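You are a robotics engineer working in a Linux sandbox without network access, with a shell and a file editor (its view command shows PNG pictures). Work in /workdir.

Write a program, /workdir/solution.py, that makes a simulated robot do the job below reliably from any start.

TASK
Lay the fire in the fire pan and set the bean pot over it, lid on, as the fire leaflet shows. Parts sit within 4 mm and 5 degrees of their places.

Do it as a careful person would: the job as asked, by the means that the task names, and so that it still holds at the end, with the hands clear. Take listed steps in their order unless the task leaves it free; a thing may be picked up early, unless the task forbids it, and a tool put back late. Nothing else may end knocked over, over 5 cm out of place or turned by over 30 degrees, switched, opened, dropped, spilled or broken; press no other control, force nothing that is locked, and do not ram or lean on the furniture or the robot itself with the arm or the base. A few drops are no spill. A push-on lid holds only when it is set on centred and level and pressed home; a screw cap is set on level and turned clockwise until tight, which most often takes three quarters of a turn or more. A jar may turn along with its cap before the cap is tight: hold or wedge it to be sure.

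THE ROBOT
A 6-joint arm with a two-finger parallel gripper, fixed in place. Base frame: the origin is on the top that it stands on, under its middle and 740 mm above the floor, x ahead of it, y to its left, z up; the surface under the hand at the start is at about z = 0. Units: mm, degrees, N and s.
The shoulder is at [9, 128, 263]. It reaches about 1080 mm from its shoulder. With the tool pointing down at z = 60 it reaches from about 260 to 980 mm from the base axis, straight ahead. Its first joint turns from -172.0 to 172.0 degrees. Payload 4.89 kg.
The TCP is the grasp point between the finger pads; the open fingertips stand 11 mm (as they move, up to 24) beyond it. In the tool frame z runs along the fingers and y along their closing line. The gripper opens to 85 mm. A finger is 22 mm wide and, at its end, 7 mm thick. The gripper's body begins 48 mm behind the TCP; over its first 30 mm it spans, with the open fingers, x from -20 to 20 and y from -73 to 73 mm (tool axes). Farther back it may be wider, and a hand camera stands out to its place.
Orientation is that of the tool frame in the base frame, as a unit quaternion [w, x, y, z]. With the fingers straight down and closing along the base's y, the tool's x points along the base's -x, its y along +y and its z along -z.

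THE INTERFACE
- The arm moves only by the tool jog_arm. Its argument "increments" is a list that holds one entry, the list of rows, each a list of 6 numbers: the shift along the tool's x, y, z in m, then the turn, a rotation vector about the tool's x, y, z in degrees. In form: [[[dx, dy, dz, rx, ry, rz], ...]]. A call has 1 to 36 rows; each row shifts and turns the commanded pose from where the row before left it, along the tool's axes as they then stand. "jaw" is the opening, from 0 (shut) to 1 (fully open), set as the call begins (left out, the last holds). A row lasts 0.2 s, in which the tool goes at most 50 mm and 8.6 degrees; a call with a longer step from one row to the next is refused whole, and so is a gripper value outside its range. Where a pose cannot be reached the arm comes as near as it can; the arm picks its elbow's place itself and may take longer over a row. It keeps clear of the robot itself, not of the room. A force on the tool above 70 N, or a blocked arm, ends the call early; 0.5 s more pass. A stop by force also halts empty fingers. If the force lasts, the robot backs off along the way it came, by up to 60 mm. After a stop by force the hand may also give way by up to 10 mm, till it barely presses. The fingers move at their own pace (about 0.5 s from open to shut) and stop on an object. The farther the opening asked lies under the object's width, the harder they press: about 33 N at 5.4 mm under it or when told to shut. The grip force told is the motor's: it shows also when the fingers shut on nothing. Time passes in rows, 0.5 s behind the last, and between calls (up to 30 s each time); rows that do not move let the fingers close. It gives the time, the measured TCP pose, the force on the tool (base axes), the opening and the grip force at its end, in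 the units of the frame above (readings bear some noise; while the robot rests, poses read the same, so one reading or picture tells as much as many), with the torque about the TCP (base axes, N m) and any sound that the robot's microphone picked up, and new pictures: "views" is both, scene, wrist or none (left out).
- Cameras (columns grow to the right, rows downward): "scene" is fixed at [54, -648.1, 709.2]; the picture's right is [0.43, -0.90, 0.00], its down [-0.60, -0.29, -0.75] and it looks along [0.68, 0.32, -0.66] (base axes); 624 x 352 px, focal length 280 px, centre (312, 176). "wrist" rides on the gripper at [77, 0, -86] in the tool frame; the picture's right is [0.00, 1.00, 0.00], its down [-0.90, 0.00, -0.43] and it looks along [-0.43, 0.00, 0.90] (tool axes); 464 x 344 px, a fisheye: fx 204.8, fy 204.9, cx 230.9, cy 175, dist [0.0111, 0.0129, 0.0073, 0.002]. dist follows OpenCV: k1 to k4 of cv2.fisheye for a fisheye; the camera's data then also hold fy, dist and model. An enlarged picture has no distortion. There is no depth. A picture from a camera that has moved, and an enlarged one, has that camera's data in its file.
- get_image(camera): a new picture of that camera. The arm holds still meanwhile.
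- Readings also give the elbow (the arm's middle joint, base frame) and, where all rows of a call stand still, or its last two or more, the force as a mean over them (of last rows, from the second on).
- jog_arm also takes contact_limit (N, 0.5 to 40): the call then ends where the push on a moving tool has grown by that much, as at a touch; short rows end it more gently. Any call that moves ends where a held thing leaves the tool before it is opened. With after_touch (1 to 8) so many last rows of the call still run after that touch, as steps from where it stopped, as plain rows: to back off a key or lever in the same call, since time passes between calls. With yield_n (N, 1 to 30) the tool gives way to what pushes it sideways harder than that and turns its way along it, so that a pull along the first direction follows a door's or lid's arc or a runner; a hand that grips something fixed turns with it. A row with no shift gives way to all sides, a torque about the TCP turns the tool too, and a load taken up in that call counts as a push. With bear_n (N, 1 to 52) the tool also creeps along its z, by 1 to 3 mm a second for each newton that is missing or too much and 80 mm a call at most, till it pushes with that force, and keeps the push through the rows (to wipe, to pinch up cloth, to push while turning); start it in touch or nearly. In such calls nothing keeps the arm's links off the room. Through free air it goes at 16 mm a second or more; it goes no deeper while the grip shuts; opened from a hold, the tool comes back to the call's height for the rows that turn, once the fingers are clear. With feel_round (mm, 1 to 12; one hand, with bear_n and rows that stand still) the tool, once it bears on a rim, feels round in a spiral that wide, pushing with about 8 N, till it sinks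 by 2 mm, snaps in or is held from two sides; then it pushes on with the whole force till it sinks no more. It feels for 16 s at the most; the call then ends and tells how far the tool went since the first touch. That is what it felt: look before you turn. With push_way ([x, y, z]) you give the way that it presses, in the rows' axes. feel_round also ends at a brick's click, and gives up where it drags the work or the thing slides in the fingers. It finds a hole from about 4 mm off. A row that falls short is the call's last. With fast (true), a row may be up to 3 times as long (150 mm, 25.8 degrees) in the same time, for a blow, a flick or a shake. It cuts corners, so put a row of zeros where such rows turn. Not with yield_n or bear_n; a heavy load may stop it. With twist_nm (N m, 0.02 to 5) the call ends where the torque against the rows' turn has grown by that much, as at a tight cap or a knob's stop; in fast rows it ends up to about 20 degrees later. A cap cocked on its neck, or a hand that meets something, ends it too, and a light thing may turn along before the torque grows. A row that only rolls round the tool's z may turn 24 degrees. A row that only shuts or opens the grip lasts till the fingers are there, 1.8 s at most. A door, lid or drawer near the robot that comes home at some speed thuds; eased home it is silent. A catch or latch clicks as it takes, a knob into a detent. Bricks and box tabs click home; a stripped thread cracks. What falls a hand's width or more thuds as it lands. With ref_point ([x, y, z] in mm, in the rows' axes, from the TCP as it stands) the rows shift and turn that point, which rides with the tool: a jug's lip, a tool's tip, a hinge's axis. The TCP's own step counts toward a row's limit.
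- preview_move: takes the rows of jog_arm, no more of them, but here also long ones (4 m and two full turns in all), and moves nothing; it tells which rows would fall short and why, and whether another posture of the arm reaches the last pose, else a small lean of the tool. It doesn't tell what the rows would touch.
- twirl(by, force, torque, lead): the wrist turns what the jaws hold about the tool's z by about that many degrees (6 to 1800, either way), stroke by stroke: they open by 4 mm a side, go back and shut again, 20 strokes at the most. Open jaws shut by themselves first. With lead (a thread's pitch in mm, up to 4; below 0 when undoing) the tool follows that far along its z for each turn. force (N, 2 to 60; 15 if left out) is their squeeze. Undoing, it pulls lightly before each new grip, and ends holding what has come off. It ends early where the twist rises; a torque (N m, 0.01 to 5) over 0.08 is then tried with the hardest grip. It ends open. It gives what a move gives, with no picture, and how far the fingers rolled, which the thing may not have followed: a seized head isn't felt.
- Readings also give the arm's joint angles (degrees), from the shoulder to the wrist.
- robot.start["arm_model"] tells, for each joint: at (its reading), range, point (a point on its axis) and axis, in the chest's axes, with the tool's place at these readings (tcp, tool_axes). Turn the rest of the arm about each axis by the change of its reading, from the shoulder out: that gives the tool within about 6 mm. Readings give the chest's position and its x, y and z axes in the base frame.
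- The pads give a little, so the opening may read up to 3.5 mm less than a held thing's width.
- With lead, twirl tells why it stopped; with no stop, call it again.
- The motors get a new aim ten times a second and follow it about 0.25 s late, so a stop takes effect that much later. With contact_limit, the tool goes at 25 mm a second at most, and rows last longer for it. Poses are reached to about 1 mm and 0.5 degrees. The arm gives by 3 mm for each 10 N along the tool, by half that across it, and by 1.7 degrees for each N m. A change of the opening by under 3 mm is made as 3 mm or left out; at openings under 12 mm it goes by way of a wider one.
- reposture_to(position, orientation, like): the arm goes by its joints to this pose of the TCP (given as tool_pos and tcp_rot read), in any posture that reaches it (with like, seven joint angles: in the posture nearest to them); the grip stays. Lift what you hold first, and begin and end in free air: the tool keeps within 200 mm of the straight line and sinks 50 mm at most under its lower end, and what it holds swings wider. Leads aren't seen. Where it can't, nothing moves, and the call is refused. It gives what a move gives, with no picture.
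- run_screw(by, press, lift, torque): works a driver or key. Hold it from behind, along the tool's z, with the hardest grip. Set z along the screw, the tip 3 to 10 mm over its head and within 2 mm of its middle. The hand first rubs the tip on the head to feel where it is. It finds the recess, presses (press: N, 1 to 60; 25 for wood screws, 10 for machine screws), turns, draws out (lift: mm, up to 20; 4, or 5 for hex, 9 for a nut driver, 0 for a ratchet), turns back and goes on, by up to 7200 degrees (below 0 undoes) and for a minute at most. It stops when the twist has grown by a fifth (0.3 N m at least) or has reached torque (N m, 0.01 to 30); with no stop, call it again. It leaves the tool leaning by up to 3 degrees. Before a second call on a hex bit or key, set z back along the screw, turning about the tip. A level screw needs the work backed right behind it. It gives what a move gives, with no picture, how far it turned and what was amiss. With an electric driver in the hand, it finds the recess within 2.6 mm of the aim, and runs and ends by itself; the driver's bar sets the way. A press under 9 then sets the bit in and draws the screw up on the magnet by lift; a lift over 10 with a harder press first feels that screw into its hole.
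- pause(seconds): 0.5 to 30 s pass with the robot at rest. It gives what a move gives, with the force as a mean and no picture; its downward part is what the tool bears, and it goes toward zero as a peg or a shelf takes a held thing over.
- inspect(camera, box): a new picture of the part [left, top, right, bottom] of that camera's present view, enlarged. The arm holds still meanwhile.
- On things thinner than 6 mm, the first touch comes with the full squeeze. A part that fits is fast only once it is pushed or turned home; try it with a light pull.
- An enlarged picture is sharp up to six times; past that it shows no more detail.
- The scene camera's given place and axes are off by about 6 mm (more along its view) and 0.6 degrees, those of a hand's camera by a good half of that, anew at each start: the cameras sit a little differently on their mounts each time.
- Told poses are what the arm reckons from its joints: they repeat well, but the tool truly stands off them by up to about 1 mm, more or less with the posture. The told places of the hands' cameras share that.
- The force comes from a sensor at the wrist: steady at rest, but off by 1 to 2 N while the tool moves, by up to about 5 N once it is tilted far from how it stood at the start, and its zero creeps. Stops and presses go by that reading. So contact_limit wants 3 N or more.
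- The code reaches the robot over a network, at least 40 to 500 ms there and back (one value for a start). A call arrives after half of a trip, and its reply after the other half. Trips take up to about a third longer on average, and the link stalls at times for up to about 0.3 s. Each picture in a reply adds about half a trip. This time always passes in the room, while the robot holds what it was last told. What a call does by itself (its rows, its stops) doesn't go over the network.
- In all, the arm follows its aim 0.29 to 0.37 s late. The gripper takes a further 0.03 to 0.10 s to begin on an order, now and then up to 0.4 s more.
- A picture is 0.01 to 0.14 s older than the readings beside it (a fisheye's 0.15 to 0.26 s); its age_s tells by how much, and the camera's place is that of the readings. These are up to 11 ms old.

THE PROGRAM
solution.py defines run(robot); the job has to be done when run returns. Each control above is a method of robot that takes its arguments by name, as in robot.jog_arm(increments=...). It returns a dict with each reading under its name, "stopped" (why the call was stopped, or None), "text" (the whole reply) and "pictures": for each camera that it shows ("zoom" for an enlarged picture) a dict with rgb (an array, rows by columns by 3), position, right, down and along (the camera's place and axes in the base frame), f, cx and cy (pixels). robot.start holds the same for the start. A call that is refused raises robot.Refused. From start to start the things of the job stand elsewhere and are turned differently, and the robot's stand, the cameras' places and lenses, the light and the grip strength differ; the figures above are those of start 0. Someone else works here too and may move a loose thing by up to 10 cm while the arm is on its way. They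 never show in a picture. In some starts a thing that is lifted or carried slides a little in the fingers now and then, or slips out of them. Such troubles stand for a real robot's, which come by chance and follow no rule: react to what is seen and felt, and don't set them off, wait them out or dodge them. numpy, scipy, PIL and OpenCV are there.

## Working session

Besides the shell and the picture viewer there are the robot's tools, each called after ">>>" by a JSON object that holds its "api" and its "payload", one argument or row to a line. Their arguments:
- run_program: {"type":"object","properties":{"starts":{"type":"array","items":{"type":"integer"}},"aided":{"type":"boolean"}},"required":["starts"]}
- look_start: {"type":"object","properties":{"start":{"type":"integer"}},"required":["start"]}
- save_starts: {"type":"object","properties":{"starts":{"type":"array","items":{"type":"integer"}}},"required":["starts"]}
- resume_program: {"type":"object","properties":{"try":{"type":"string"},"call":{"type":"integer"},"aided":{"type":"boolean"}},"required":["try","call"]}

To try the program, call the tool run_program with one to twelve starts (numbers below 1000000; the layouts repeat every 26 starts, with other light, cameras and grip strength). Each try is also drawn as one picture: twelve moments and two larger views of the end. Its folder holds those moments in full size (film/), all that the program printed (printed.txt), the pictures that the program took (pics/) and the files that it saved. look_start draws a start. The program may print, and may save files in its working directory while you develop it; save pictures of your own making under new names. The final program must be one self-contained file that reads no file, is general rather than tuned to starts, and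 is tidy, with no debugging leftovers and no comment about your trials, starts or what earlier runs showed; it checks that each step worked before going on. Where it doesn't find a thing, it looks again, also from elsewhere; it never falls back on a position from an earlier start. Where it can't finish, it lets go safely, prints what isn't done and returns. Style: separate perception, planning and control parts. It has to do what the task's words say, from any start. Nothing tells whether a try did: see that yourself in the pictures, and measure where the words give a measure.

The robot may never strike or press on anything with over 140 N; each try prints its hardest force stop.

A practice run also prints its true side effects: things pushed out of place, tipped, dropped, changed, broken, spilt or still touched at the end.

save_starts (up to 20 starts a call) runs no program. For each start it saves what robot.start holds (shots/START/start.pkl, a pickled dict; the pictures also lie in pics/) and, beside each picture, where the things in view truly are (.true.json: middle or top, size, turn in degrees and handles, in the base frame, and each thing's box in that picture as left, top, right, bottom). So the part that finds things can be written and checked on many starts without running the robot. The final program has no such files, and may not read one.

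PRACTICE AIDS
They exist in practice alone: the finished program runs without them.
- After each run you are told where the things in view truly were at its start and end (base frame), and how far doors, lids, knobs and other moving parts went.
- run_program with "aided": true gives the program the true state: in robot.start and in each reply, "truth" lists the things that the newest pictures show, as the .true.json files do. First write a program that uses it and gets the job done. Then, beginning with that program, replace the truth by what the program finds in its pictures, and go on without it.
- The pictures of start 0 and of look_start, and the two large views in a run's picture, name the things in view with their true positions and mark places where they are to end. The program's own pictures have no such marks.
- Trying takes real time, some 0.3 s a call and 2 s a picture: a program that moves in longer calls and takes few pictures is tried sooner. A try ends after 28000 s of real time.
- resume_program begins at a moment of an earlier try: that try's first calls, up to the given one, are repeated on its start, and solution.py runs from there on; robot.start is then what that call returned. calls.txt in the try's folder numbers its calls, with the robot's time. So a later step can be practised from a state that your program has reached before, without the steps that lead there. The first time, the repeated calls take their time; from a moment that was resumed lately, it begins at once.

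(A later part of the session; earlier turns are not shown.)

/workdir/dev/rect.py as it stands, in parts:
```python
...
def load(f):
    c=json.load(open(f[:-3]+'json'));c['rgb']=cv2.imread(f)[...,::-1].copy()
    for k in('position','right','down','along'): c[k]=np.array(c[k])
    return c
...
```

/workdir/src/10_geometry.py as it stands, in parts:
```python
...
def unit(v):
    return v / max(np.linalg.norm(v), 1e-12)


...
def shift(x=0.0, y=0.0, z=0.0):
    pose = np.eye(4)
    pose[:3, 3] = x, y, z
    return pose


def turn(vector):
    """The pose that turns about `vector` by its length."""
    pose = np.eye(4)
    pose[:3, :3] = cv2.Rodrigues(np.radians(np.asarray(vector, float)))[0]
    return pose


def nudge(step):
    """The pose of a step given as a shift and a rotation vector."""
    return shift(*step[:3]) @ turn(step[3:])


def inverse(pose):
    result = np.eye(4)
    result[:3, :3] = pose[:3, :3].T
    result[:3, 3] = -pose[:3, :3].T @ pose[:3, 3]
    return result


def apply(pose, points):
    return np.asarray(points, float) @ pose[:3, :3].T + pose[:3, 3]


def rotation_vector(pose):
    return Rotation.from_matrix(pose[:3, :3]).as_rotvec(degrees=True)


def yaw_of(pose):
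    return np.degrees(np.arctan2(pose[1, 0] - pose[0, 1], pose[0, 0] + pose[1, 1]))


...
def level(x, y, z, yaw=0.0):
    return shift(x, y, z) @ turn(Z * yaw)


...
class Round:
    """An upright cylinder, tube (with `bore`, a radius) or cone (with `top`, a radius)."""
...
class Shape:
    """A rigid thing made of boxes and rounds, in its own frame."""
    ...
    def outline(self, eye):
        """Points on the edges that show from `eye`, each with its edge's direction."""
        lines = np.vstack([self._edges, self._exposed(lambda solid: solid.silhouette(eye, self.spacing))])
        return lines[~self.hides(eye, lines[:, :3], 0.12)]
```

```bash
cd /workdir; cat > src/20_models.py <<'E'


# ======================================================================================
# Models: the parts, the leaflet's plan and the hand
# ======================================================================================

MAT_SIZE = np.array([834.0, 340.0, 12.0])
MAT_TOP = MAT_SIZE[2]
PAN_FLOOR, PAN_RIM, RIB_TOP, SOCKET_TOP = 4.0, 18.0, 10.0, 32.0
GRATE_HEIGHT, STARTER_SIDE, STICK_SIDE, STICK_LENGTH = 11.0, 30.0, 18.0, 125.0
COLLAR_TOP, LEG_LENGTH, RING_HEIGHT, POT_HEIGHT = 109.0, 128.0, 8.0, 56.0
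KNOB_LOW, KNOB_TOP = 24.0, 38.0
STICK_OFFSET, STICK_LAYERS = 40.0, 4
CORNERS = [(83.0 * a, 83.0 * b) for a, b in ((1, 1), (-1, 1), (-1, -1), (1, -1))]
QUARTERS = [turn(Z * angle) for angle in (0, 90, 180, 270)]


def slab(x, y, low, high, length, width, **options):
    return Box(shift(x, y, (low + high) / 2), (length, width, high - low), **options)


def four_times(box):
    return [Box(quarter @ box.pose, 2 * box.half, box.bevel, box.seen) for quarter in QUARTERS]


MAT = Shape([slab(0, 0, 0, MAT_TOP, *MAT_SIZE[:2])], spacing=15.0)
PAN = Shape([slab(0, 0, 0, PAN_FLOOR, 208, 208, seen=False),
             *four_times(slab(0, 103.5, PAN_FLOOR, PAN_RIM, 180, 3)),
             *four_times(slab(0, 68.5, PAN_FLOOR, RIB_TOP, 50, 4)),
             *[Round(PAN_FLOOR, SOCKET_TOP, 11, bore=6.75, at=corner) for corner in CORNERS]])
GRATE = Shape([*[slab(0, y, 0, GRATE_HEIGHT, 130, 9) for y in (-60.5, 60.5)],
               *[slab(x, 0, 0, GRATE_HEIGHT, 9, 112) for x in (-60.5, -30.25, 0, 30.25, 60.5)],
               slab(0, 0, 0, GRATE_HEIGHT, 60, 32)], spacing=6.0)
STARTER = Shape([Box(shift(), [STARTER_SIDE] * 3, bevel=0.4)], spacing=2.5)
STICK = Shape([Box(shift(), (STICK_LENGTH, STICK_SIDE, STICK_SIDE), bevel=0.3)], spacing=3.0)
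LEG = Shape([Round(0, COLLAR_TOP - 4, 6), Round(COLLAR_TOP - 4, COLLAR_TOP, 10),
             Round(COLLAR_TOP, 119, 4), Round(119, LEG_LENGTH, 4, top=1)], spacing=2.5)
HOLDER = Shape([Round(0, 20, 12, bore=7)], spacing=2.5)
RING = Shape([Round(0, RING_HEIGHT, 50, bore=34),
              *four_times(Box(turn(Z * 45) @ shift(78, 0, RING_HEIGHT / 2), (64, 12, RING_HEIGHT))),
              *[Round(0, RING_HEIGHT, 11.5, bore=5.75, at=corner) for corner in CORNERS]])
POT = Shape([Round(0, POT_HEIGHT, 49, bore=47), Round(0, 36, 47, seen=False),
             *[slab(x, 0, 42, 50, 18, 28, bevel=0.4) for x in (-57, 57)]], spacing=3.0)
LID = Shape([Round(6, 8, 50), Round(8, 16, 49, top=6, seen=False), Round(0, 6, 45, seen=False),
             Round(16, KNOB_LOW, 5, seen=False), Round(KNOB_LOW, KNOB_TOP, 11)], spacing=3.0)


def finger_reach(opening):
    """How far the fingertips stand beyond the TCP; they swing on 57 mm links."""
    return np.sqrt(57.2 ** 2 - (opening / 2 - 5.7) ** 2) - 32.8


@lru_cache(maxsize=None)
def hand_shape(opening):
    """The gripper with its camera and the wrist, in the tool frame."""
    def link(a, b, width):
        along = np.subtract(b, a)
        pose = shift(0, *np.add(a, b) / 2) @ turn(X * np.degrees(np.arctan2(along[1], along[0])))
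        return Box(pose, (width, np.linalg.norm(along) + 10, 12))

    tip, half = finger_reach(opening), opening / 2
    solids = [slab(0, 0, -105, -48, 40, 76), Round(-190, -105, 40), Round(-300, -190, 60),
              slab(-46, 0, -127, -86, 26, 40), slab(86, 0, -122, -88, 36, 34)]
    for side in (-1, 1):
        knuckle = (side * (half + 25.5), tip - 50.5)
        solids += [slab(0, side * (half + 3.3), tip - 37.5, tip, 22, 6.6),
                   slab(0, side * (half + 9.5), tip - 44, tip - 6, 15, 6),
                   link((side * (half + 7.5), tip - 44), (side * 13.2, -77), 36),
                   link(knuckle, (side * (55 + opening * 0.1), -63 - opening * 0.28), 28)]
    return Shape(solids, spacing=50.0)


@dataclass(eq=False)
class Thing:
    shape: Shape
    pose: np.ndarray

    @property
    def position(self):
        return self.pose[:3, 3]

    @property
    def points(self):
        return apply(self.pose, self.shape.points)

    def distance(self, points):
        return self.shape.distance(apply(inverse(self.pose), points))

    def hides(self, eye, points, slack=0.3):
        back = inverse(self.pose)
        return self.shape.hides(apply(back, eye), apply(back, points), slack)
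E
cat > src/30_view.py <<'E'


# ======================================================================================
# Perception
# ======================================================================================

class View:
    """A picture with its camera, and the hand as it stood when it was taken."""

    def __init__(self, picture, hand, mount=None):
        self.picture, self.hand = picture, hand
        self.mount = np.eye(4) if mount is None else mount
        self.told = np.eye(4)
        self.told[:3] = np.column_stack([picture[key] for key in ("right", "down", "along", "position")])
        self.colour = np.log(cv2.GaussianBlur(picture["rgb"].astype(np.float32), (0, 0), 0.7) + 25)
        red, green, blue = np.moveaxis(self.colour, 2, 0)
        self.tone = np.dstack([(red + green + blue) / 3, red - green, green - blue])

    @property
    def camera(self):
        return self.told @ self.mount

    @property
    def eye(self):
        return self.camera[:3, 3]

    def project(self, points):
        x, y, z = apply(inverse(self.camera), np.atleast_2d(points)).T
        if "dist" in self.picture:
            radius = np.maximum(np.hypot(x, y), 1e-9)
            angle = np.arctan2(radius, z)
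            scale = angle * np.polyval([*self.picture["dist"][::-1], 1], angle ** 2) / radius
        else:
            scale = 1 / np.maximum(z, 1e-3)
        return np.c_[x * scale, y * scale] * self.picture["f"] + (self.picture["cx"], self.picture["cy"])

    def shows(self, points, others=(), border=3):
        """Which points lie in the picture, not hidden by the hand or by `others`."""
        pixels = self.project(points)
        height, width = self.colour.shape[:2]
        shown = ((pixels > border) & (pixels < (width - 1 - border, height - 1 - border))).all(axis=1)
        shown[shown] = ~self.hand.hides(self.eye, points[shown], slack=-1.5)
        for other in others:
            if shown.any() and self._may_hide(other, points[shown]):
                shown[shown] = ~other.hides(self.eye, points[shown])
        return shown

    def _may_hide(self, other, points):
        rays = points - self.eye
        aside = np.cross(rays / np.linalg.norm(rays, axis=1, keepdims=True), other.position - self.eye)
        return np.linalg.norm(aside, axis=1).min() < other.shape.radius

    @staticmethod
    def sample(image, pixels):
        pixels = pixels.astype(np.float32)
        return cv2.remap(image, pixels[..., 0], pixels[..., 1], cv2.INTER_LINEAR, borderMode=cv2.BORDER_REPLICATE)


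@dataclass
class Matches:
    """Points on a model's edges and the picture's edges next to them."""
    view: View
    points: np.ndarray
    normals: np.ndarray
    scale: np.ndarray
    found: np.ndarray
    strength: np.ndarray

    def errors(self, pose):
        """The misfit across each edge in pixels, and its change with the point's place."""
        points = apply(pose, self.points)
        pixels = self.view.project(points)
        slope = np.column_stack([((self.view.project(points + axis * 0.1) - pixels) * self.normals).sum(axis=1) * 10
                                 for axis in (X, Y, Z)])
        return points, ((pixels - self.found) * self.normals).sum(axis=1), slope


EDGE_CONTRAST = 0.035


def match_edges(thing, view, others, reach):
    """Search across each visible edge of the thing, up to `reach` mm to either side."""
    lines = thing.shape.outline(apply(inverse(thing.pose), view.eye))
    points = apply(thing.pose, lines[:, :3])
    pixels = view.project(points)
    along = view.project(apply(thing.pose, lines[:, :3] + lines[:, 3:])) - pixels
    scale = view.picture["f"] / np.linalg.norm(points - view.eye, axis=1)
    keep = view.shows(points, others) & (np.linalg.norm(along, axis=1) > 0.25 * scale)
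    if keep.sum() < 4:
        return None
    lines, pixels, along, scale = lines[keep], pixels[keep], along[keep], scale[keep]
    normals = along[:, ::-1] * (1, -1) / np.linalg.norm(along, axis=1, keepdims=True)
    spread = np.maximum(reach * scale, 1.5)
    steps = np.arange(-int(spread.max()) - 3, int(spread.max()) + 4)
    across = pixels[:, None] + steps[:, None] * normals[:, None]
    profile = np.mean([view.sample(view.tone, across + k * along[:, None]) for k in (-1, -0.5, 0, 0.5, 1)], axis=0)
    slope = np.linalg.norm(np.gradient(profile, axis=1), axis=2)
    left, middle, right = slope[:, :-2], slope[:, 1:-1], slope[:, 2:]
    merit = (middle >= left) * (middle > right) * np.tanh(middle / (2 * EDGE_CONTRAST))
    merit = merit * np.exp(-(steps[1:-1] / spread[:, None]) ** 2)
    best = np.arange(len(lines)), merit.argmax(axis=1)
    bend = np.minimum(left[best] - 2 * middle[best] + right[best], -1e-9)
    offset = steps[1:-1][best[1]] + np.clip((left[best] - right[best]) / (2 * bend), -0.5, 0.5)
    strength = np.clip(middle[best] / EDGE_CONTRAST - 0.25, 0, 1) * (merit[best] > 0)
    return Matches(view, lines[:, :3], normals, scale, pixels + offset[:, None] * normals, strength)


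def _step_slopes(frame, points, slope):
    """The change of the misfits with a small step (shift and turn) of the points about `frame`."""
    local = slope @ frame[:3, :3]
    return np.hstack([local, np.radians(np.cross(apply(inverse(frame), points), local))])


def _weights(matches, errors, reach):
    tolerance = np.maximum(0.4 * reach * matches.scale, 0.6)
    return matches.strength / (1 + (errors / tolerance) ** 2) ** 2


def support(thing, views, others):
    """The share of the thing's visible edges that the pictures bear out, and their number."""
    votes = [np.zeros(0)]
    for matches in filter(None, (match_edges(thing, view, others, 1.0) for view in views)):
        errors = matches.errors(thing.pose)[1]
        votes.append(matches.strength * np.exp(-(errors / np.maximum(0.9 * matches.scale, 1.2)) ** 2))
    votes = np.concatenate(votes)
    return votes.sum() / (len(votes) + 5), len(votes)


def fit(thing, views, others, spread, reaches=(4.0, 2.5, 1.5, 1.0), frame=None):
    """Move the thing until its edges lie on those in the pictures.

    `spread` tells how far it may shift along and turn about each axis of `frame`.
    """
    frame = shift(*thing.position) if frame is None else frame
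    held, prior, total = inverse(frame) @ thing.pose, 1 / np.square(spread), np.zeros(6)
    thing = Thing(thing.shape, thing.pose)
    for reach in reaches:
        found = list(filter(None, (match_edges(thing, view, others, reach) for view in views)))
        for _ in range(3 if found else 0):
            normal, pull = np.diag(prior), -prior * total
            for matches in found:
                points, errors, slope = matches.errors(thing.pose)
                slopes, weights = _step_slopes(frame, points, slope), _weights(matches, errors, reach) / 4
                normal, pull = normal + slopes.T @ (slopes * weights[:, None]), pull - slopes.T @ (errors * weights)
            step = np.linalg.solve(normal, pull)
            total, frame = total + step, frame @ nudge(step)
            thing.pose = frame @ held
    return thing


def calibrate(things, views, reaches=(5.0, 3.0, 2.0, 1.5, 1.0, 1.0)):
    """Find how the hand's camera truly sits on its mount from level things seen from several sides."""
    mount, count = views[0].mount, len(things)
    prior = 1 / np.square([20, 20, 1, 0.05, 0.05, 10] * count + [4, 4, 4, 0.5, 0.5, 0.5])
    total = np.zeros(len(prior))
    for reach in reaches:
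        found = [(index, match_edges(thing, view, [other for other in things if other is not thing], reach))
                 for index, thing in enumerate(things) for view in views]
        for _ in range(3):
            normal, pull = np.diag(prior), -prior * total
            for index, matches in (pair for pair in found if pair[1]):
                points, errors, slope = matches.errors(things[index].pose)
                slopes, weights = np.zeros((len(points), len(prior))), _weights(matches, errors, reach) / 4
                slopes[:, 6 * index:6 * index + 6] = _step_slopes(things[index].pose, points, slope)
                slopes[:, -6:] = -_step_slopes(matches.view.camera, points, slope)
                normal, pull = normal + slopes.T @ (slopes * weights[:, None]), pull - slopes.T @ (errors * weights)
            steps = np.linalg.solve(normal, pull)
            total += steps
            for thing, step in zip(things, steps.reshape(-1, 6)):
                thing.pose = thing.pose @ nudge(step)
            mount[:] = mount @ nudge(steps[-6:])


class Chart:
    """A level grid of places about a frame, on which pictures are laid to be searched."""

    def __init__(self, frame, half_size, pitch):
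        self.frame, self.pitch = frame, pitch
        self.xs, self.ys = (np.arange(-half, half + pitch / 2, pitch) for half in half_size)

    def points(self, height):
        x, y = np.meshgrid(self.xs, self.ys)
        return apply(self.frame, np.c_[x.ravel(), y.ravel(), 0 * x.ravel()]) * (1, 1, 0) + Z * height

    def lay(self, view, image, height):
        """The picture as it falls on the plane at `height`, and where it covers that plane."""
        points, size = self.points(height), (len(self.ys), len(self.xs))
        pixels = view.project(points).reshape(*size, 2)
        blur = 0.4 * np.median(np.linalg.norm(np.diff(pixels, axis=1), axis=2))
        if blur > 0.6:
            image = cv2.GaussianBlur(image, (0, 0), min(blur, 4))
        coarse = view.shows(points.reshape(*size, 3)[::4, ::4].reshape(-1, 3)).reshape(pixels[::4, ::4].shape[:2])
        covered = ndimage.binary_erosion(coarse, border_value=1).repeat(4, axis=0).repeat(4, axis=1)
        return view.sample(image, pixels), covered[:size[0], :size[1]]

    def pose(self, row, column, yaw, height):
        x, y, _ = apply(self.frame, (self.xs[column], self.ys[row], 0))
        return level(x, y, height, yaw_of(self.frame) + yaw)


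def find_mat(views):
    """The green mat, from whichever pictures show it; None if they don't."""
    chart = Chart(shift(500), (800, 1100), 8.0)
    votes, looks = 0.0, 0.1
    for view in views:
        red, green, blue = np.moveaxis(view.colour, 2, 0)
        laid, covered = chart.lay(view, np.minimum(green - 0.6 * red - 0.4 * blue, green - blue + 0.08), MAT_TOP)
        votes, looks = votes + covered * np.clip((laid - 0.02) / 0.05, -0.3, 1), looks + covered
    votes = (votes / looks).astype(np.float32)
    x, y = np.meshgrid(*[np.arange(-60, 61) * chart.pitch] * 2)
    best = (0.25, None)
    for yaw in range(-90, 90, 2):
        inside = MAT.distance(apply(turn(Z * -yaw), np.c_[x.ravel(), y.ravel(), 0 * x.ravel()] + Z * 6)).reshape(x.shape)
        kernel = ((inside < 0) - 1.0 * ((inside >= 0) & (inside < 40))) / (inside < 0).sum()
        score = cv2.filter2D(votes, -1, kernel.astype(np.float32), borderType=cv2.BORDER_CONSTANT)
        if score.max() > best[0]:
            best = score.max(), Thing(MAT, chart.pose(*np.unravel_index(score.argmax(), score.shape), yaw, 0))
    return best[1]
E
cat > src/50_arm.py <<'E'


# ======================================================================================
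# Control
# ======================================================================================

class Trouble(Exception):
    """A step went otherwise than planned."""


class Arm:
    """Moves the tool through poses and keeps the readings."""

    FULL_OPENING, MOST_ROWS = 85.0, 36

    def __init__(self, robot):
        self.robot, self.mount = robot, np.eye(4)
        self.kinematics = Kinematics(robot.start)
        self._read(robot.start)
        self.aim = self.pose

    def _read(self, reply):
        w, x, y, z = reply["tcp_rot"]
        self.pose = shift(*reply["tool_pos"])
        self.pose[:3, :3] = Rotation.from_quat([x, y, z, w]).as_matrix()
        self.opening = reply["grip_width"]
        self.force = np.array(reply.get("mean force", reply["contact_force"]), float)
        self.reply = reply

    @property
    def hand(self):
        return Thing(hand_shape(max(0, round(self.opening))), self.pose)

    def rows(self, poses):
        steps = [inverse(a) @ b for a, b in zip([self.aim, *poses], poses)]
        return [[*map(float, step[:3, 3] / 1000), *map(float, rotation_vector(step))] for step in steps]

    def follow(self, poses, **options):
        """Go through the poses, one row each. Tells whether the arm got to the last of them."""
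        for first in range(0, len(poses), self.MOST_ROWS):
            part = poses[first:first + self.MOST_ROWS]
            self._read(self.robot.jog_arm(increments=[self.rows(part)], **options))
            if self.reply["stopped"] or "out of reach" in self.reply["text"]:
                self.aim = self.pose
                return False
            self.aim = part[-1]
        return True

    def go(self, *goals, pace=45.0, **options):
        return self.follow(self.kinematics.path([self.aim, *goals], pace), **options)

    def picture(self, points, margin=12):
        """An enlarged picture from the hand's camera that takes in the points."""
        wide = View(self.robot.start["pictures"]["wrist"], self.hand)
        wide.told = self.pose @ inverse(self.start_pose) @ wide.told
E
cat > src/40_kin.py <<'E'


# ======================================================================================
# Planning
# ======================================================================================

DOWN = turn(Y * 180)


class Kinematics:
    """Which poses the arm reaches in the posture that it starts in, and the ways between them."""

    ELBOW_RANGE, WRIST_RADIUS, ROLL_LIMIT = (14.0, 154.0), 200.0, 170.0

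    def __init__(self, start):
        model = start["arm_model"]
        points, axes = np.array(model["point"]), np.array(model["axis"])
        wrist = points[6] + axes[6] * ((points[5] - points[6]) @ axes[6])
        self.shoulder = points[0] + start["chest position"]
        self.upper, self.fore, self.link = (np.linalg.norm(np.cross(b - a, axes[1])) for a, b in
                                            ((points[1], points[3]), (points[3], points[4]), (points[4], wrist)))
        self.offset = (wrist - points[0]) @ axes[1]
        self.length = np.linalg.norm(model["tcp"] - wrist)

    def joints(self, pose):
        """The wrist's distance from the base axis, the elbow's bend and the hand's roll."""
        wrist = pose[:3, 3] - self.length * pose[:3, 2] - self.shoulder
        radius = np.hypot(*wrist[:2])
        swing = np.arctan2(wrist[1], wrist[0]) - np.arcsin(min(1, self.offset / max(radius, 1e-6)))
        side = np.array([-np.sin(swing), np.cos(swing), 0])
        link = unit(np.cross(pose[:3, 2], side))
        span = np.linalg.norm(wrist - self.offset * side - self.link * link)
        bend = (span ** 2 - self.upper ** 2 - self.fore ** 2) / (2 * self.upper * self.fore)
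        roll = np.arctan2(link @ pose[:3, 1], -link @ pose[:3, 0])
        return radius, np.degrees(np.arccos(np.clip(bend, -1, 1))), np.degrees(roll)

    def reaches(self, pose):
        radius, bend, roll = self.joints(pose)
        low, high = self.ELBOW_RANGE
        return radius > self.WRIST_RADIUS and low < bend < high and abs(roll) < self.ROLL_LIMIT

    def path(self, poses, pace=45.0):
        """Straight ways from pose to pose in steps of one row, turning the way that the wrist allows."""
        steps = []
        for a, b in zip(poses, poses[1:]):
            change = b @ inverse(a)
            yaw = yaw_of(change)
            lean = rotation_vector(change @ turn(Z * -yaw))
            yaw += 360 * round((self.joints(a)[2] - self.joints(b)[2] - yaw) / 360)
            offset = b[:3, 3] - a[:3, 3]
            swing = np.hypot(yaw, np.linalg.norm(lean))
            count = int(np.ceil(max(np.linalg.norm(offset) / pace, swing / min(8.0, pace / 4), 1e-3)))
            for share in np.arange(1, count + 1) / count:
                pose = turn(lean * share) @ turn(Z * yaw * share) @ a
                pose[:3, 3] = a[:3, 3] + offset * share
                steps.append(pose)
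        return steps
E
python3 - <<'E'
s=open('src/50_arm.py').read()
i=s.index('    def picture(self')
s=s[:i]+'''    def view(self, points, margin=8.0):
        """An enlarged picture from the hand's camera that takes in the points."""
        wide = self.wide_view
        height, width = wide.colour.shape[:2]
        pixels = wide.project(apply(wide.hand.pose @ inverse(self.pose), points))
        low, high = pixels.min(axis=0) - margin, pixels.max(axis=0) + margin
        half = np.clip((high - low).max() / 2, 38, 125)
        middle = np.clip((low + high) / 2, half, (width - half, height - half))
        box = [int(value) for value in (*(middle - half), *(middle + half))]
        return View(self.robot.inspect(camera="wrist", box=box)["pictures"]["zoom"], self.hand, self.mount)
'''
s=s.replace('''        self.aim = self.pose

    def _read''','''        self.aim = self.pose
        self.wide_view = View(robot.start["pictures"]["wrist"], self.hand, self.mount)

    def _read''')
open('src/50_arm.py','w').write(s)
E
cat src/[1-5]*.py > dev/lib.py; python3 - <<'E'
import sys,pickle,time,json; sys.path.insert(0,'dev')
t=time.time()
from lib import *
print(time.time()-t)
class Rb: pass
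for s in range(26):
    r=Rb(); r.start=pickle.load(open(f'shots/{s}/start.pkl','rb'))
    a=Arm(r); t=time.time()
    m=find_mat([a.wide_view,View(r.start['pictures']['scene'],a.hand)])
    g=[x for x in json.load(open(f'shots/{s}/pics/000_scene.true.json'))['things'] if x['name']=='fire grate'][0]
    rel=inverse(level(*g['centre'][:2],0,g['yaw']))@m.pose
    print(s,rel[:2,3].round(),round(yaw_of(rel)),round(time.time()-t,1),np.round(a.kinematics.joints(a.pose),1),r.start['joint angles'][3::3],end=' ;; ')
k=a.kinematics;print(vars(k))
E
```

```text
0.4962155818939209
0 [-212.  -91.] 0 0.5 [499.3 103.5  21.6] [103.5, 21.6] ;; 1 [-186.  -85.] -2 0.4 [426.9 112.6 -26. ] [112.6, -26.0] ;; 2 [-212.  -79.] 0 0.4 [394.1 120.5 -70.5] [120.4, -70.5] ;; 3 [-212.  -83.] 0 0.4 [409.3 120.8 -14.3] [120.8, -14.3] ;; 4 [-194.  -89.] 0 0.4 [573.4  96.3 -45.2] [96.4, -45.1] ;; 5 [-218.  -86.] 1 0.4 [605.1  93.4 -87. ] [93.5, -87.0] ;; 6 [-202.  -89.] 0 0.4 [466.  111.9 -67.5] [111.9, -67.4] ;; 7 [-204.  -85.] 0 0.4 [557.2 102.9  31.1] [103.0, 31.2] ;; 8 [-212.  -92.] 1 0.4 [501.3 105.3 -82.2] [105.3, -82.2] ;; 9 [-212.  -85.] -2 0.4 [382.6 124.   -2. ] [124.0, -2.0] ;; 10 [-212.  -85.] 0 0.4 [456.2 111.2 -17.9] [111.2, -17.9] ;; 11 [-204.  -93.] -2 0.4 [588.8  92.3  29.5] [92.2, 29.5] ;; 12 [-202.  -85.] 0 0.4 [468.6 117.9 -48.4] [117.8, -48.4] ;; 13 [-204.  -91.] 0 0.4 [488.3 113.3  11.6] [113.3, 11.5] ;; 14 [-220.  -85.] 0 0.4 [517.5 107.4 -55.1] [107.4, -55.0] ;; 15 [-218.  -85.] 0 0.4 [484.3 109.4  26.8] [109.5, 26.8] ;; 16 [-212.  -91.] 0 0.4 [431.3 116.5  20. ] [116.5, 20.1] ;; 17 [-228.  -91.] 0 0.4 [579.2  99.9 -38.4] [100.0, -38.4] ;; 18 [-162.  -83.] 0 0.4 [548.4 102.4 -22.9] [102.4, -22.9] ;; 19 [-220. -109.] -2 0.4 [526.2 102.3 -11.5] [102.3, -11.6] ;; 20 [-210.  -93.] 0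 0.4 [416.9 122.4   2. ] [122.3, 1.9] ;; 21 [-154.  -81.] -2 0.4 [489.  108.8 -32.7] [108.9, -32.7] ;; 22 [-202.  -83.] 0 0.4 [407.6 123.4 -48.6] [123.5, -48.7] ;; 23 [-204.  -91.] 0 0.5 [446.6 116.6 -25. ] [116.6, -25.0] ;; 24 [-202.  -93.] 0 0.5 [449.  118.2  -7. ] [118.2, -7.0] ;; 25 [-204.  -75.] 0 0.4 [593.8  90.   29.9] [89.9, 29.9] ;; {'shoulder': array([ 60.,   0., 263.]), 'upper': np.float64(425.0502237102839), 'fore': np.float64(392.0331919794874), 'link': np.float64(99.96484571174274), 'offset': np.float64(133.9992239429568), 'length': np.float64(242.00761599245902)}
```

```bash
cd /workdir; ls; ls src dev; wc -l src/*; cat src/10_geometry.py src/20_models.py
```

```text
dev
pics
runs
shots
solution.py
src
start0
dev:
a.png
b.png
base.py
leaf.png
leafA.png
leafB.png
leafC.png
lib.py
m.py
m_scene.png
m_wrist.png
mont.py
rect.py
stitch.py
tab.py

src:
10_geometry.py
20_models.py
30_view.py
40_kin.py
50_arm.py
  216 src/10_geometry.py
   91 src/20_models.py
  218 src/30_view.py
   57 src/40_kin.py
   62 src/50_arm.py
  644 total
"""Lay the fire in the fire pan and set the bean pot over it, as the fire leaflet shows.

The file has five parts: geometry, models, perception, planning and control.
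Lengths are in mm, angles in degrees, and poses are 4 x 4 matrices in the base frame.
"""
import itertools
from dataclasses import dataclass, field
from functools import lru_cache

import cv2
import numpy as np
from scipy import ndimage
from scipy.spatial.transform import Rotation

# ======================================================================================
# Geometry
# ======================================================================================

X, Y, Z = np.eye(3)


def unit(v):
    return v / max(np.linalg.norm(v), 1e-12)


def wrap(angle, period=360.0):
    return (angle + period / 2) % period - period / 2


def shift(x=0.0, y=0.0, z=0.0):
    pose = np.eye(4)
    pose[:3, 3] = x, y, z
    return pose


def turn(vector):
    """The pose that turns about `vector` by its length."""
    pose = np.eye(4)
    pose[:3, :3] = cv2.Rodrigues(np.radians(np.asarray(vector, float)))[0]
    return pose


def nudge(step):
    """The pose of a step given as a shift and a rotation vector."""
    return shift(*step[:3]) @ turn(step[3:])


def inverse(pose):
    result = np.eye(4)
    result[:3, :3] = pose[:3, :3].T
    result[:3, 3] = -pose[:3, :3].T @ pose[:3, 3]
    return result


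def apply(pose, points):
    return np.asarray(points, float) @ pose[:3, :3].T + pose[:3, 3]


def rotation_vector(pose):
    return Rotation.from_matrix(pose[:3, :3]).as_rotvec(degrees=True)


def yaw_of(pose):
    return np.degrees(np.arctan2(pose[1, 0] - pose[0, 1], pose[0, 0] + pose[1, 1]))


def tilt_of(pose):
    return np.degrees(np.arccos(np.clip(pose[2, 2], -1, 1)))


def level(x, y, z, yaw=0.0):
    return shift(x, y, z) @ turn(Z * yaw)


def gap(a, b):
    """How far two poses lie apart, in mm and in degrees."""
    return np.linalg.norm(a[:3, 3] - b[:3, 3]), np.linalg.norm(rotation_vector(inverse(a) @ b))


def _slab(start, direction, half):
    """Where rays enter and leave the slab from -half to half."""
    direction = np.where(abs(direction) < 1e-9, 1e-9, direction)
    a, b = (-half - start) / direction, (half - start) / direction
    return np.minimum(a, b), np.maximum(a, b)


def _samples(a, b, spacing):
    """Points evenly spread from a to b, each with the line's direction."""
    a, b = np.asarray(a, float), np.asarray(b, float)
    count = max(1, round(np.linalg.norm(b - a) / spacing))
    points = a + np.outer((np.arange(count) + 0.5) / count, b - a)
    return np.hstack([points, np.tile(unit(b - a), (count, 1))])


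class Box:
    """A block of the given size about the middle of `pose`."""

    def __init__(self, pose, size, bevel=0.0, seen=True):
        self.pose, self.back = pose, inverse(pose)
        self.half, self.bevel, self.seen = np.asarray(size, float) / 2, bevel, seen

    def distance(self, points):
        excess = abs(apply(self.back, points)) - self.half
        return np.linalg.norm(np.maximum(excess, 0), axis=1) + np.minimum(excess.max(axis=1), 0)

    def hides(self, eye, points, slack):
        start = apply(self.back, eye)
        enter, leave = _slab(start, apply(self.back, points) - start, self.half - self.bevel - slack)
        return np.maximum(enter.max(axis=1), 0) < np.minimum(leave.min(axis=1), 1)

    def edges(self, spacing):
        half, lines = self.half - self.bevel, []
        for axis, a, b in itertools.product(range(3), (-1, 1), (-1, 1)):
            middle, reach = np.roll([0, a, b], axis) * half, np.eye(3)[axis] * (half[axis] - 0.7)
            lines.append(_samples(*apply(self.pose, [middle - reach, middle + reach]), spacing))
        return np.vstack(lines)

    def silhouette(self, eye, spacing):
        return np.empty((0, 6))

    def surface(self, spacing):
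        axes = [np.linspace(-h, h, int(np.ceil(2 * h / spacing)) + 1) for h in self.half]
        grid = np.stack(np.meshgrid(*axes), axis=-1).reshape(-1, 3)
        return apply(self.pose, grid[(abs(grid) > self.half - 1e-6).any(axis=1)])


class Round:
    """An upright cylinder, tube (with `bore`, a radius) or cone (with `top`, a radius)."""

    def __init__(self, low, high, radius, bore=0.0, top=None, at=(0.0, 0.0), seen=True):
        self.middle, self.half = np.array([*at, (low + high) / 2]), (high - low) / 2
        self.radii, self.bore, self.seen = (radius, radius if top is None else top), bore, seen

    def distance(self, points):
        local = points - self.middle
        radial = np.hypot(local[:, 0], local[:, 1])
        wall = radial - np.interp(local[:, 2], [-self.half, self.half], self.radii)
        if self.bore:
            wall = np.maximum(wall, self.bore - radial)
        cap = abs(local[:, 2]) - self.half
        return np.hypot(np.maximum(wall, 0), np.maximum(cap, 0)) + np.minimum(np.maximum(wall, cap), 0)

    def hides(self, eye, points, slack):
        start, direction = eye - self.middle, points - eye
        square = np.maximum((direction[:, :2] ** 2).sum(axis=1), 1e-9)
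        nearest = -direction[:, :2] @ start[:2] / square

        def within(radius):
            reach = nearest ** 2 - (start[:2] @ start[:2] - radius ** 2) / square
            reach = np.where(reach > 0, np.sqrt(abs(reach)), -1.0)
            return nearest - reach, nearest + reach

        low, high = _slab(start[2], direction[:, 2], self.half - slack)
        enter, leave = within(min(self.radii) - slack)
        enter, leave = np.maximum(np.maximum(enter, low), 0), np.minimum(np.minimum(leave, high), 1)
        if not self.bore:
            return enter < leave
        free_from, free_to = within(self.bore + slack)
        return (enter < leave) & ((enter < free_from) | (leave > free_to))

    def _circle(self, radius, height, spacing):
        angle = np.linspace(0, 2 * np.pi, max(12, round(2 * np.pi * radius / spacing)), endpoint=False)
        cos, sin, zero = np.cos(angle), np.sin(angle), 0 * angle
        return np.c_[self.middle + np.c_[radius * cos, radius * sin, zero + height], -sin, cos, zero]

    def edges(self, spacing):
        rims = list(zip(self.radii, (-self.half, self.half))) + [(self.bore, -self.half), (self.bore, self.half)]
        return np.vstack([self._circle(radius, height, spacing) for radius, height in rims if radius > 2])

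    def silhouette(self, eye, spacing):
        toward = (eye - self.middle)[:2]
        cos = np.mean(self.radii) / max(np.linalg.norm(toward), 1e-9)
        if cos >= 1:
            return np.empty((0, 6))
        lines = []
        for angle in np.arctan2(toward[1], toward[0]) + np.array([-1, 1]) * np.arccos(cos):
            out = np.array([np.cos(angle), np.sin(angle), 0])
            lines.append(_samples(self.middle + out * self.radii[0] - Z * self.half,
                                  self.middle + out * self.radii[1] + Z * self.half, spacing))
        return np.vstack(lines)

    def surface(self, spacing):
        heights = np.linspace(-self.half, self.half, int(np.ceil(2 * self.half / spacing)) + 1)
        radii = np.interp(heights, [-self.half, self.half], self.radii)
        return np.vstack([self._circle(r, h, spacing)[:, :3] for r, h in zip(radii, heights)])


class Shape:
    """A rigid thing made of boxes and rounds, in its own frame."""

    def __init__(self, solids, spacing=4.0):
        self.solids, self.spacing = solids, spacing
        self.points = np.vstack([solid.surface(5.0) for solid in solids])
        self.radius = np.linalg.norm(self.points, axis=1).max()
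        self._edges = self._exposed(lambda solid: solid.edges(spacing))

    def _exposed(self, lines_of):
        """Samples of the solids' lines, less those where two solids join."""
        kept = [np.empty((0, 6))]
        for solid in (solid for solid in self.solids if solid.seen):
            lines = lines_of(solid)
            for other in (other for other in self.solids if other is not solid):
                lines = lines[other.distance(lines[:, :3]) > 0.45]
            kept.append(lines)
        return np.vstack(kept)

    def distance(self, points):
        return np.min([solid.distance(points) for solid in self.solids], axis=0)

    def hides(self, eye, points, slack):
        return np.any([solid.hides(eye, points, slack) for solid in self.solids], axis=0)

    def outline(self, eye):
        """Points on the edges that show from `eye`, each with its edge's direction."""
        lines = np.vstack([self._edges, self._exposed(lambda solid: solid.silhouette(eye, self.spacing))])
        return lines[~self.hides(eye, lines[:, :3], 0.12)]


# ======================================================================================
# Models: the parts, the leaflet's plan and the hand
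# ======================================================================================

MAT_SIZE = np.array([834.0, 340.0, 12.0])
MAT_TOP = MAT_SIZE[2]
PAN_FLOOR, PAN_RIM, RIB_TOP, SOCKET_TOP = 4.0, 18.0, 10.0, 32.0
GRATE_HEIGHT, STARTER_SIDE, STICK_SIDE, STICK_LENGTH = 11.0, 30.0, 18.0, 125.0
COLLAR_TOP, LEG_LENGTH, RING_HEIGHT, POT_HEIGHT = 109.0, 128.0, 8.0, 56.0
KNOB_LOW, KNOB_TOP = 24.0, 38.0
STICK_OFFSET, STICK_LAYERS = 40.0, 4
CORNERS = [(83.0 * a, 83.0 * b) for a, b in ((1, 1), (-1, 1), (-1, -1), (1, -1))]
QUARTERS = [turn(Z * angle) for angle in (0, 90, 180, 270)]


def slab(x, y, low, high, length, width, **options):
    return Box(shift(x, y, (low + high) / 2), (length, width, high - low), **options)


def four_times(box):
    return [Box(quarter @ box.pose, 2 * box.half, box.bevel, box.seen) for quarter in QUARTERS]


MAT = Shape([slab(0, 0, 0, MAT_TOP, *MAT_SIZE[:2])], spacing=15.0)
PAN = Shape([slab(0, 0, 0, PAN_FLOOR, 208, 208, seen=False),
             *four_times(slab(0, 103.5, PAN_FLOOR, PAN_RIM, 180, 3)),
             *four_times(slab(0, 68.5, PAN_FLOOR, RIB_TOP, 50, 4)),
             *[Round(PAN_FLOOR, SOCKET_TOP, 11, bore=6.75, at=corner) for corner in CORNERS]])
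GRATE = Shape([*[slab(0, y, 0, GRATE_HEIGHT, 130, 9) for y in (-60.5, 60.5)],
               *[slab(x, 0, 0, GRATE_HEIGHT, 9, 112) for x in (-60.5, -30.25, 0, 30.25, 60.5)],
               slab(0, 0, 0, GRATE_HEIGHT, 60, 32)], spacing=6.0)
STARTER = Shape([Box(shift(), [STARTER_SIDE] * 3, bevel=0.4)], spacing=2.5)
STICK = Shape([Box(shift(), (STICK_LENGTH, STICK_SIDE, STICK_SIDE), bevel=0.3)], spacing=3.0)
LEG = Shape([Round(0, COLLAR_TOP - 4, 6), Round(COLLAR_TOP - 4, COLLAR_TOP, 10),
             Round(COLLAR_TOP, 119, 4), Round(119, LEG_LENGTH, 4, top=1)], spacing=2.5)
HOLDER = Shape([Round(0, 20, 12, bore=7)], spacing=2.5)
RING = Shape([Round(0, RING_HEIGHT, 50, bore=34),
              *four_times(Box(turn(Z * 45) @ shift(78, 0, RING_HEIGHT / 2), (64, 12, RING_HEIGHT))),
              *[Round(0, RING_HEIGHT, 11.5, bore=5.75, at=corner) for corner in CORNERS]])
POT = Shape([Round(0, POT_HEIGHT, 49, bore=47), Round(0, 36, 47, seen=False),
             *[slab(x, 0, 42, 50, 18, 28, bevel=0.4) for x in (-57, 57)]], spacing=3.0)
LID = Shape([Round(6, 8, 50), Round(8, 16, 49, top=6, seen=False), Round(0, 6, 45, seen=False),
             Round(16, KNOB_LOW, 5, seen=False), Round(KNOB_LOW, KNOB_TOP, 11)], spacing=3.0)


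def finger_reach(opening):
    """How far the fingertips stand beyond the TCP; they swing on 57 mm links."""
    return np.sqrt(57.2 ** 2 - (opening / 2 - 5.7) ** 2) - 32.8


@lru_cache(maxsize=None)
def hand_shape(opening):
    """The gripper with its camera and the wrist, in the tool frame."""
    def link(a, b, width):
        along = np.subtract(b, a)
        pose = shift(0, *np.add(a, b) / 2) @ turn(X * np.degrees(np.arctan2(along[1], along[0])))
        return Box(pose, (width, np.linalg.norm(along) + 10, 12))

    tip, half = finger_reach(opening), opening / 2
    solids = [slab(0, 0, -105, -48, 40, 76), Round(-190, -105, 40), Round(-300, -190, 60),
              slab(-46, 0, -127, -86, 26, 40), slab(86, 0, -122, -88, 36, 34)]
    for side in (-1, 1):
        knuckle = (side * (half + 25.5), tip - 50.5)
        solids += [slab(0, side * (half + 3.3), tip - 37.5, tip, 22, 6.6),
                   slab(0, side * (half + 9.5), tip - 44, tip - 6, 15, 6),
                   link((side * (half + 7.5), tip - 44), (side * 13.2, -77), 36),
                   link(knuckle, (side * (55 + opening * 0.1), -63 - opening * 0.28), 28)]
    return Shape(solids, spacing=50.0)


@dataclass(eq=False)
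class Thing:
    shape: Shape
    pose: np.ndarray

    @property
    def position(self):
        return self.pose[:3, 3]

    @property
    def points(self):
        return apply(self.pose, self.shape.points)

    def distance(self, points):
        return self.shape.distance(apply(inverse(self.pose), points))

    def hides(self, eye, points, slack=0.3):
        back = inverse(self.pose)
        return self.shape.hides(apply(back, eye), apply(back, points), slack)
```

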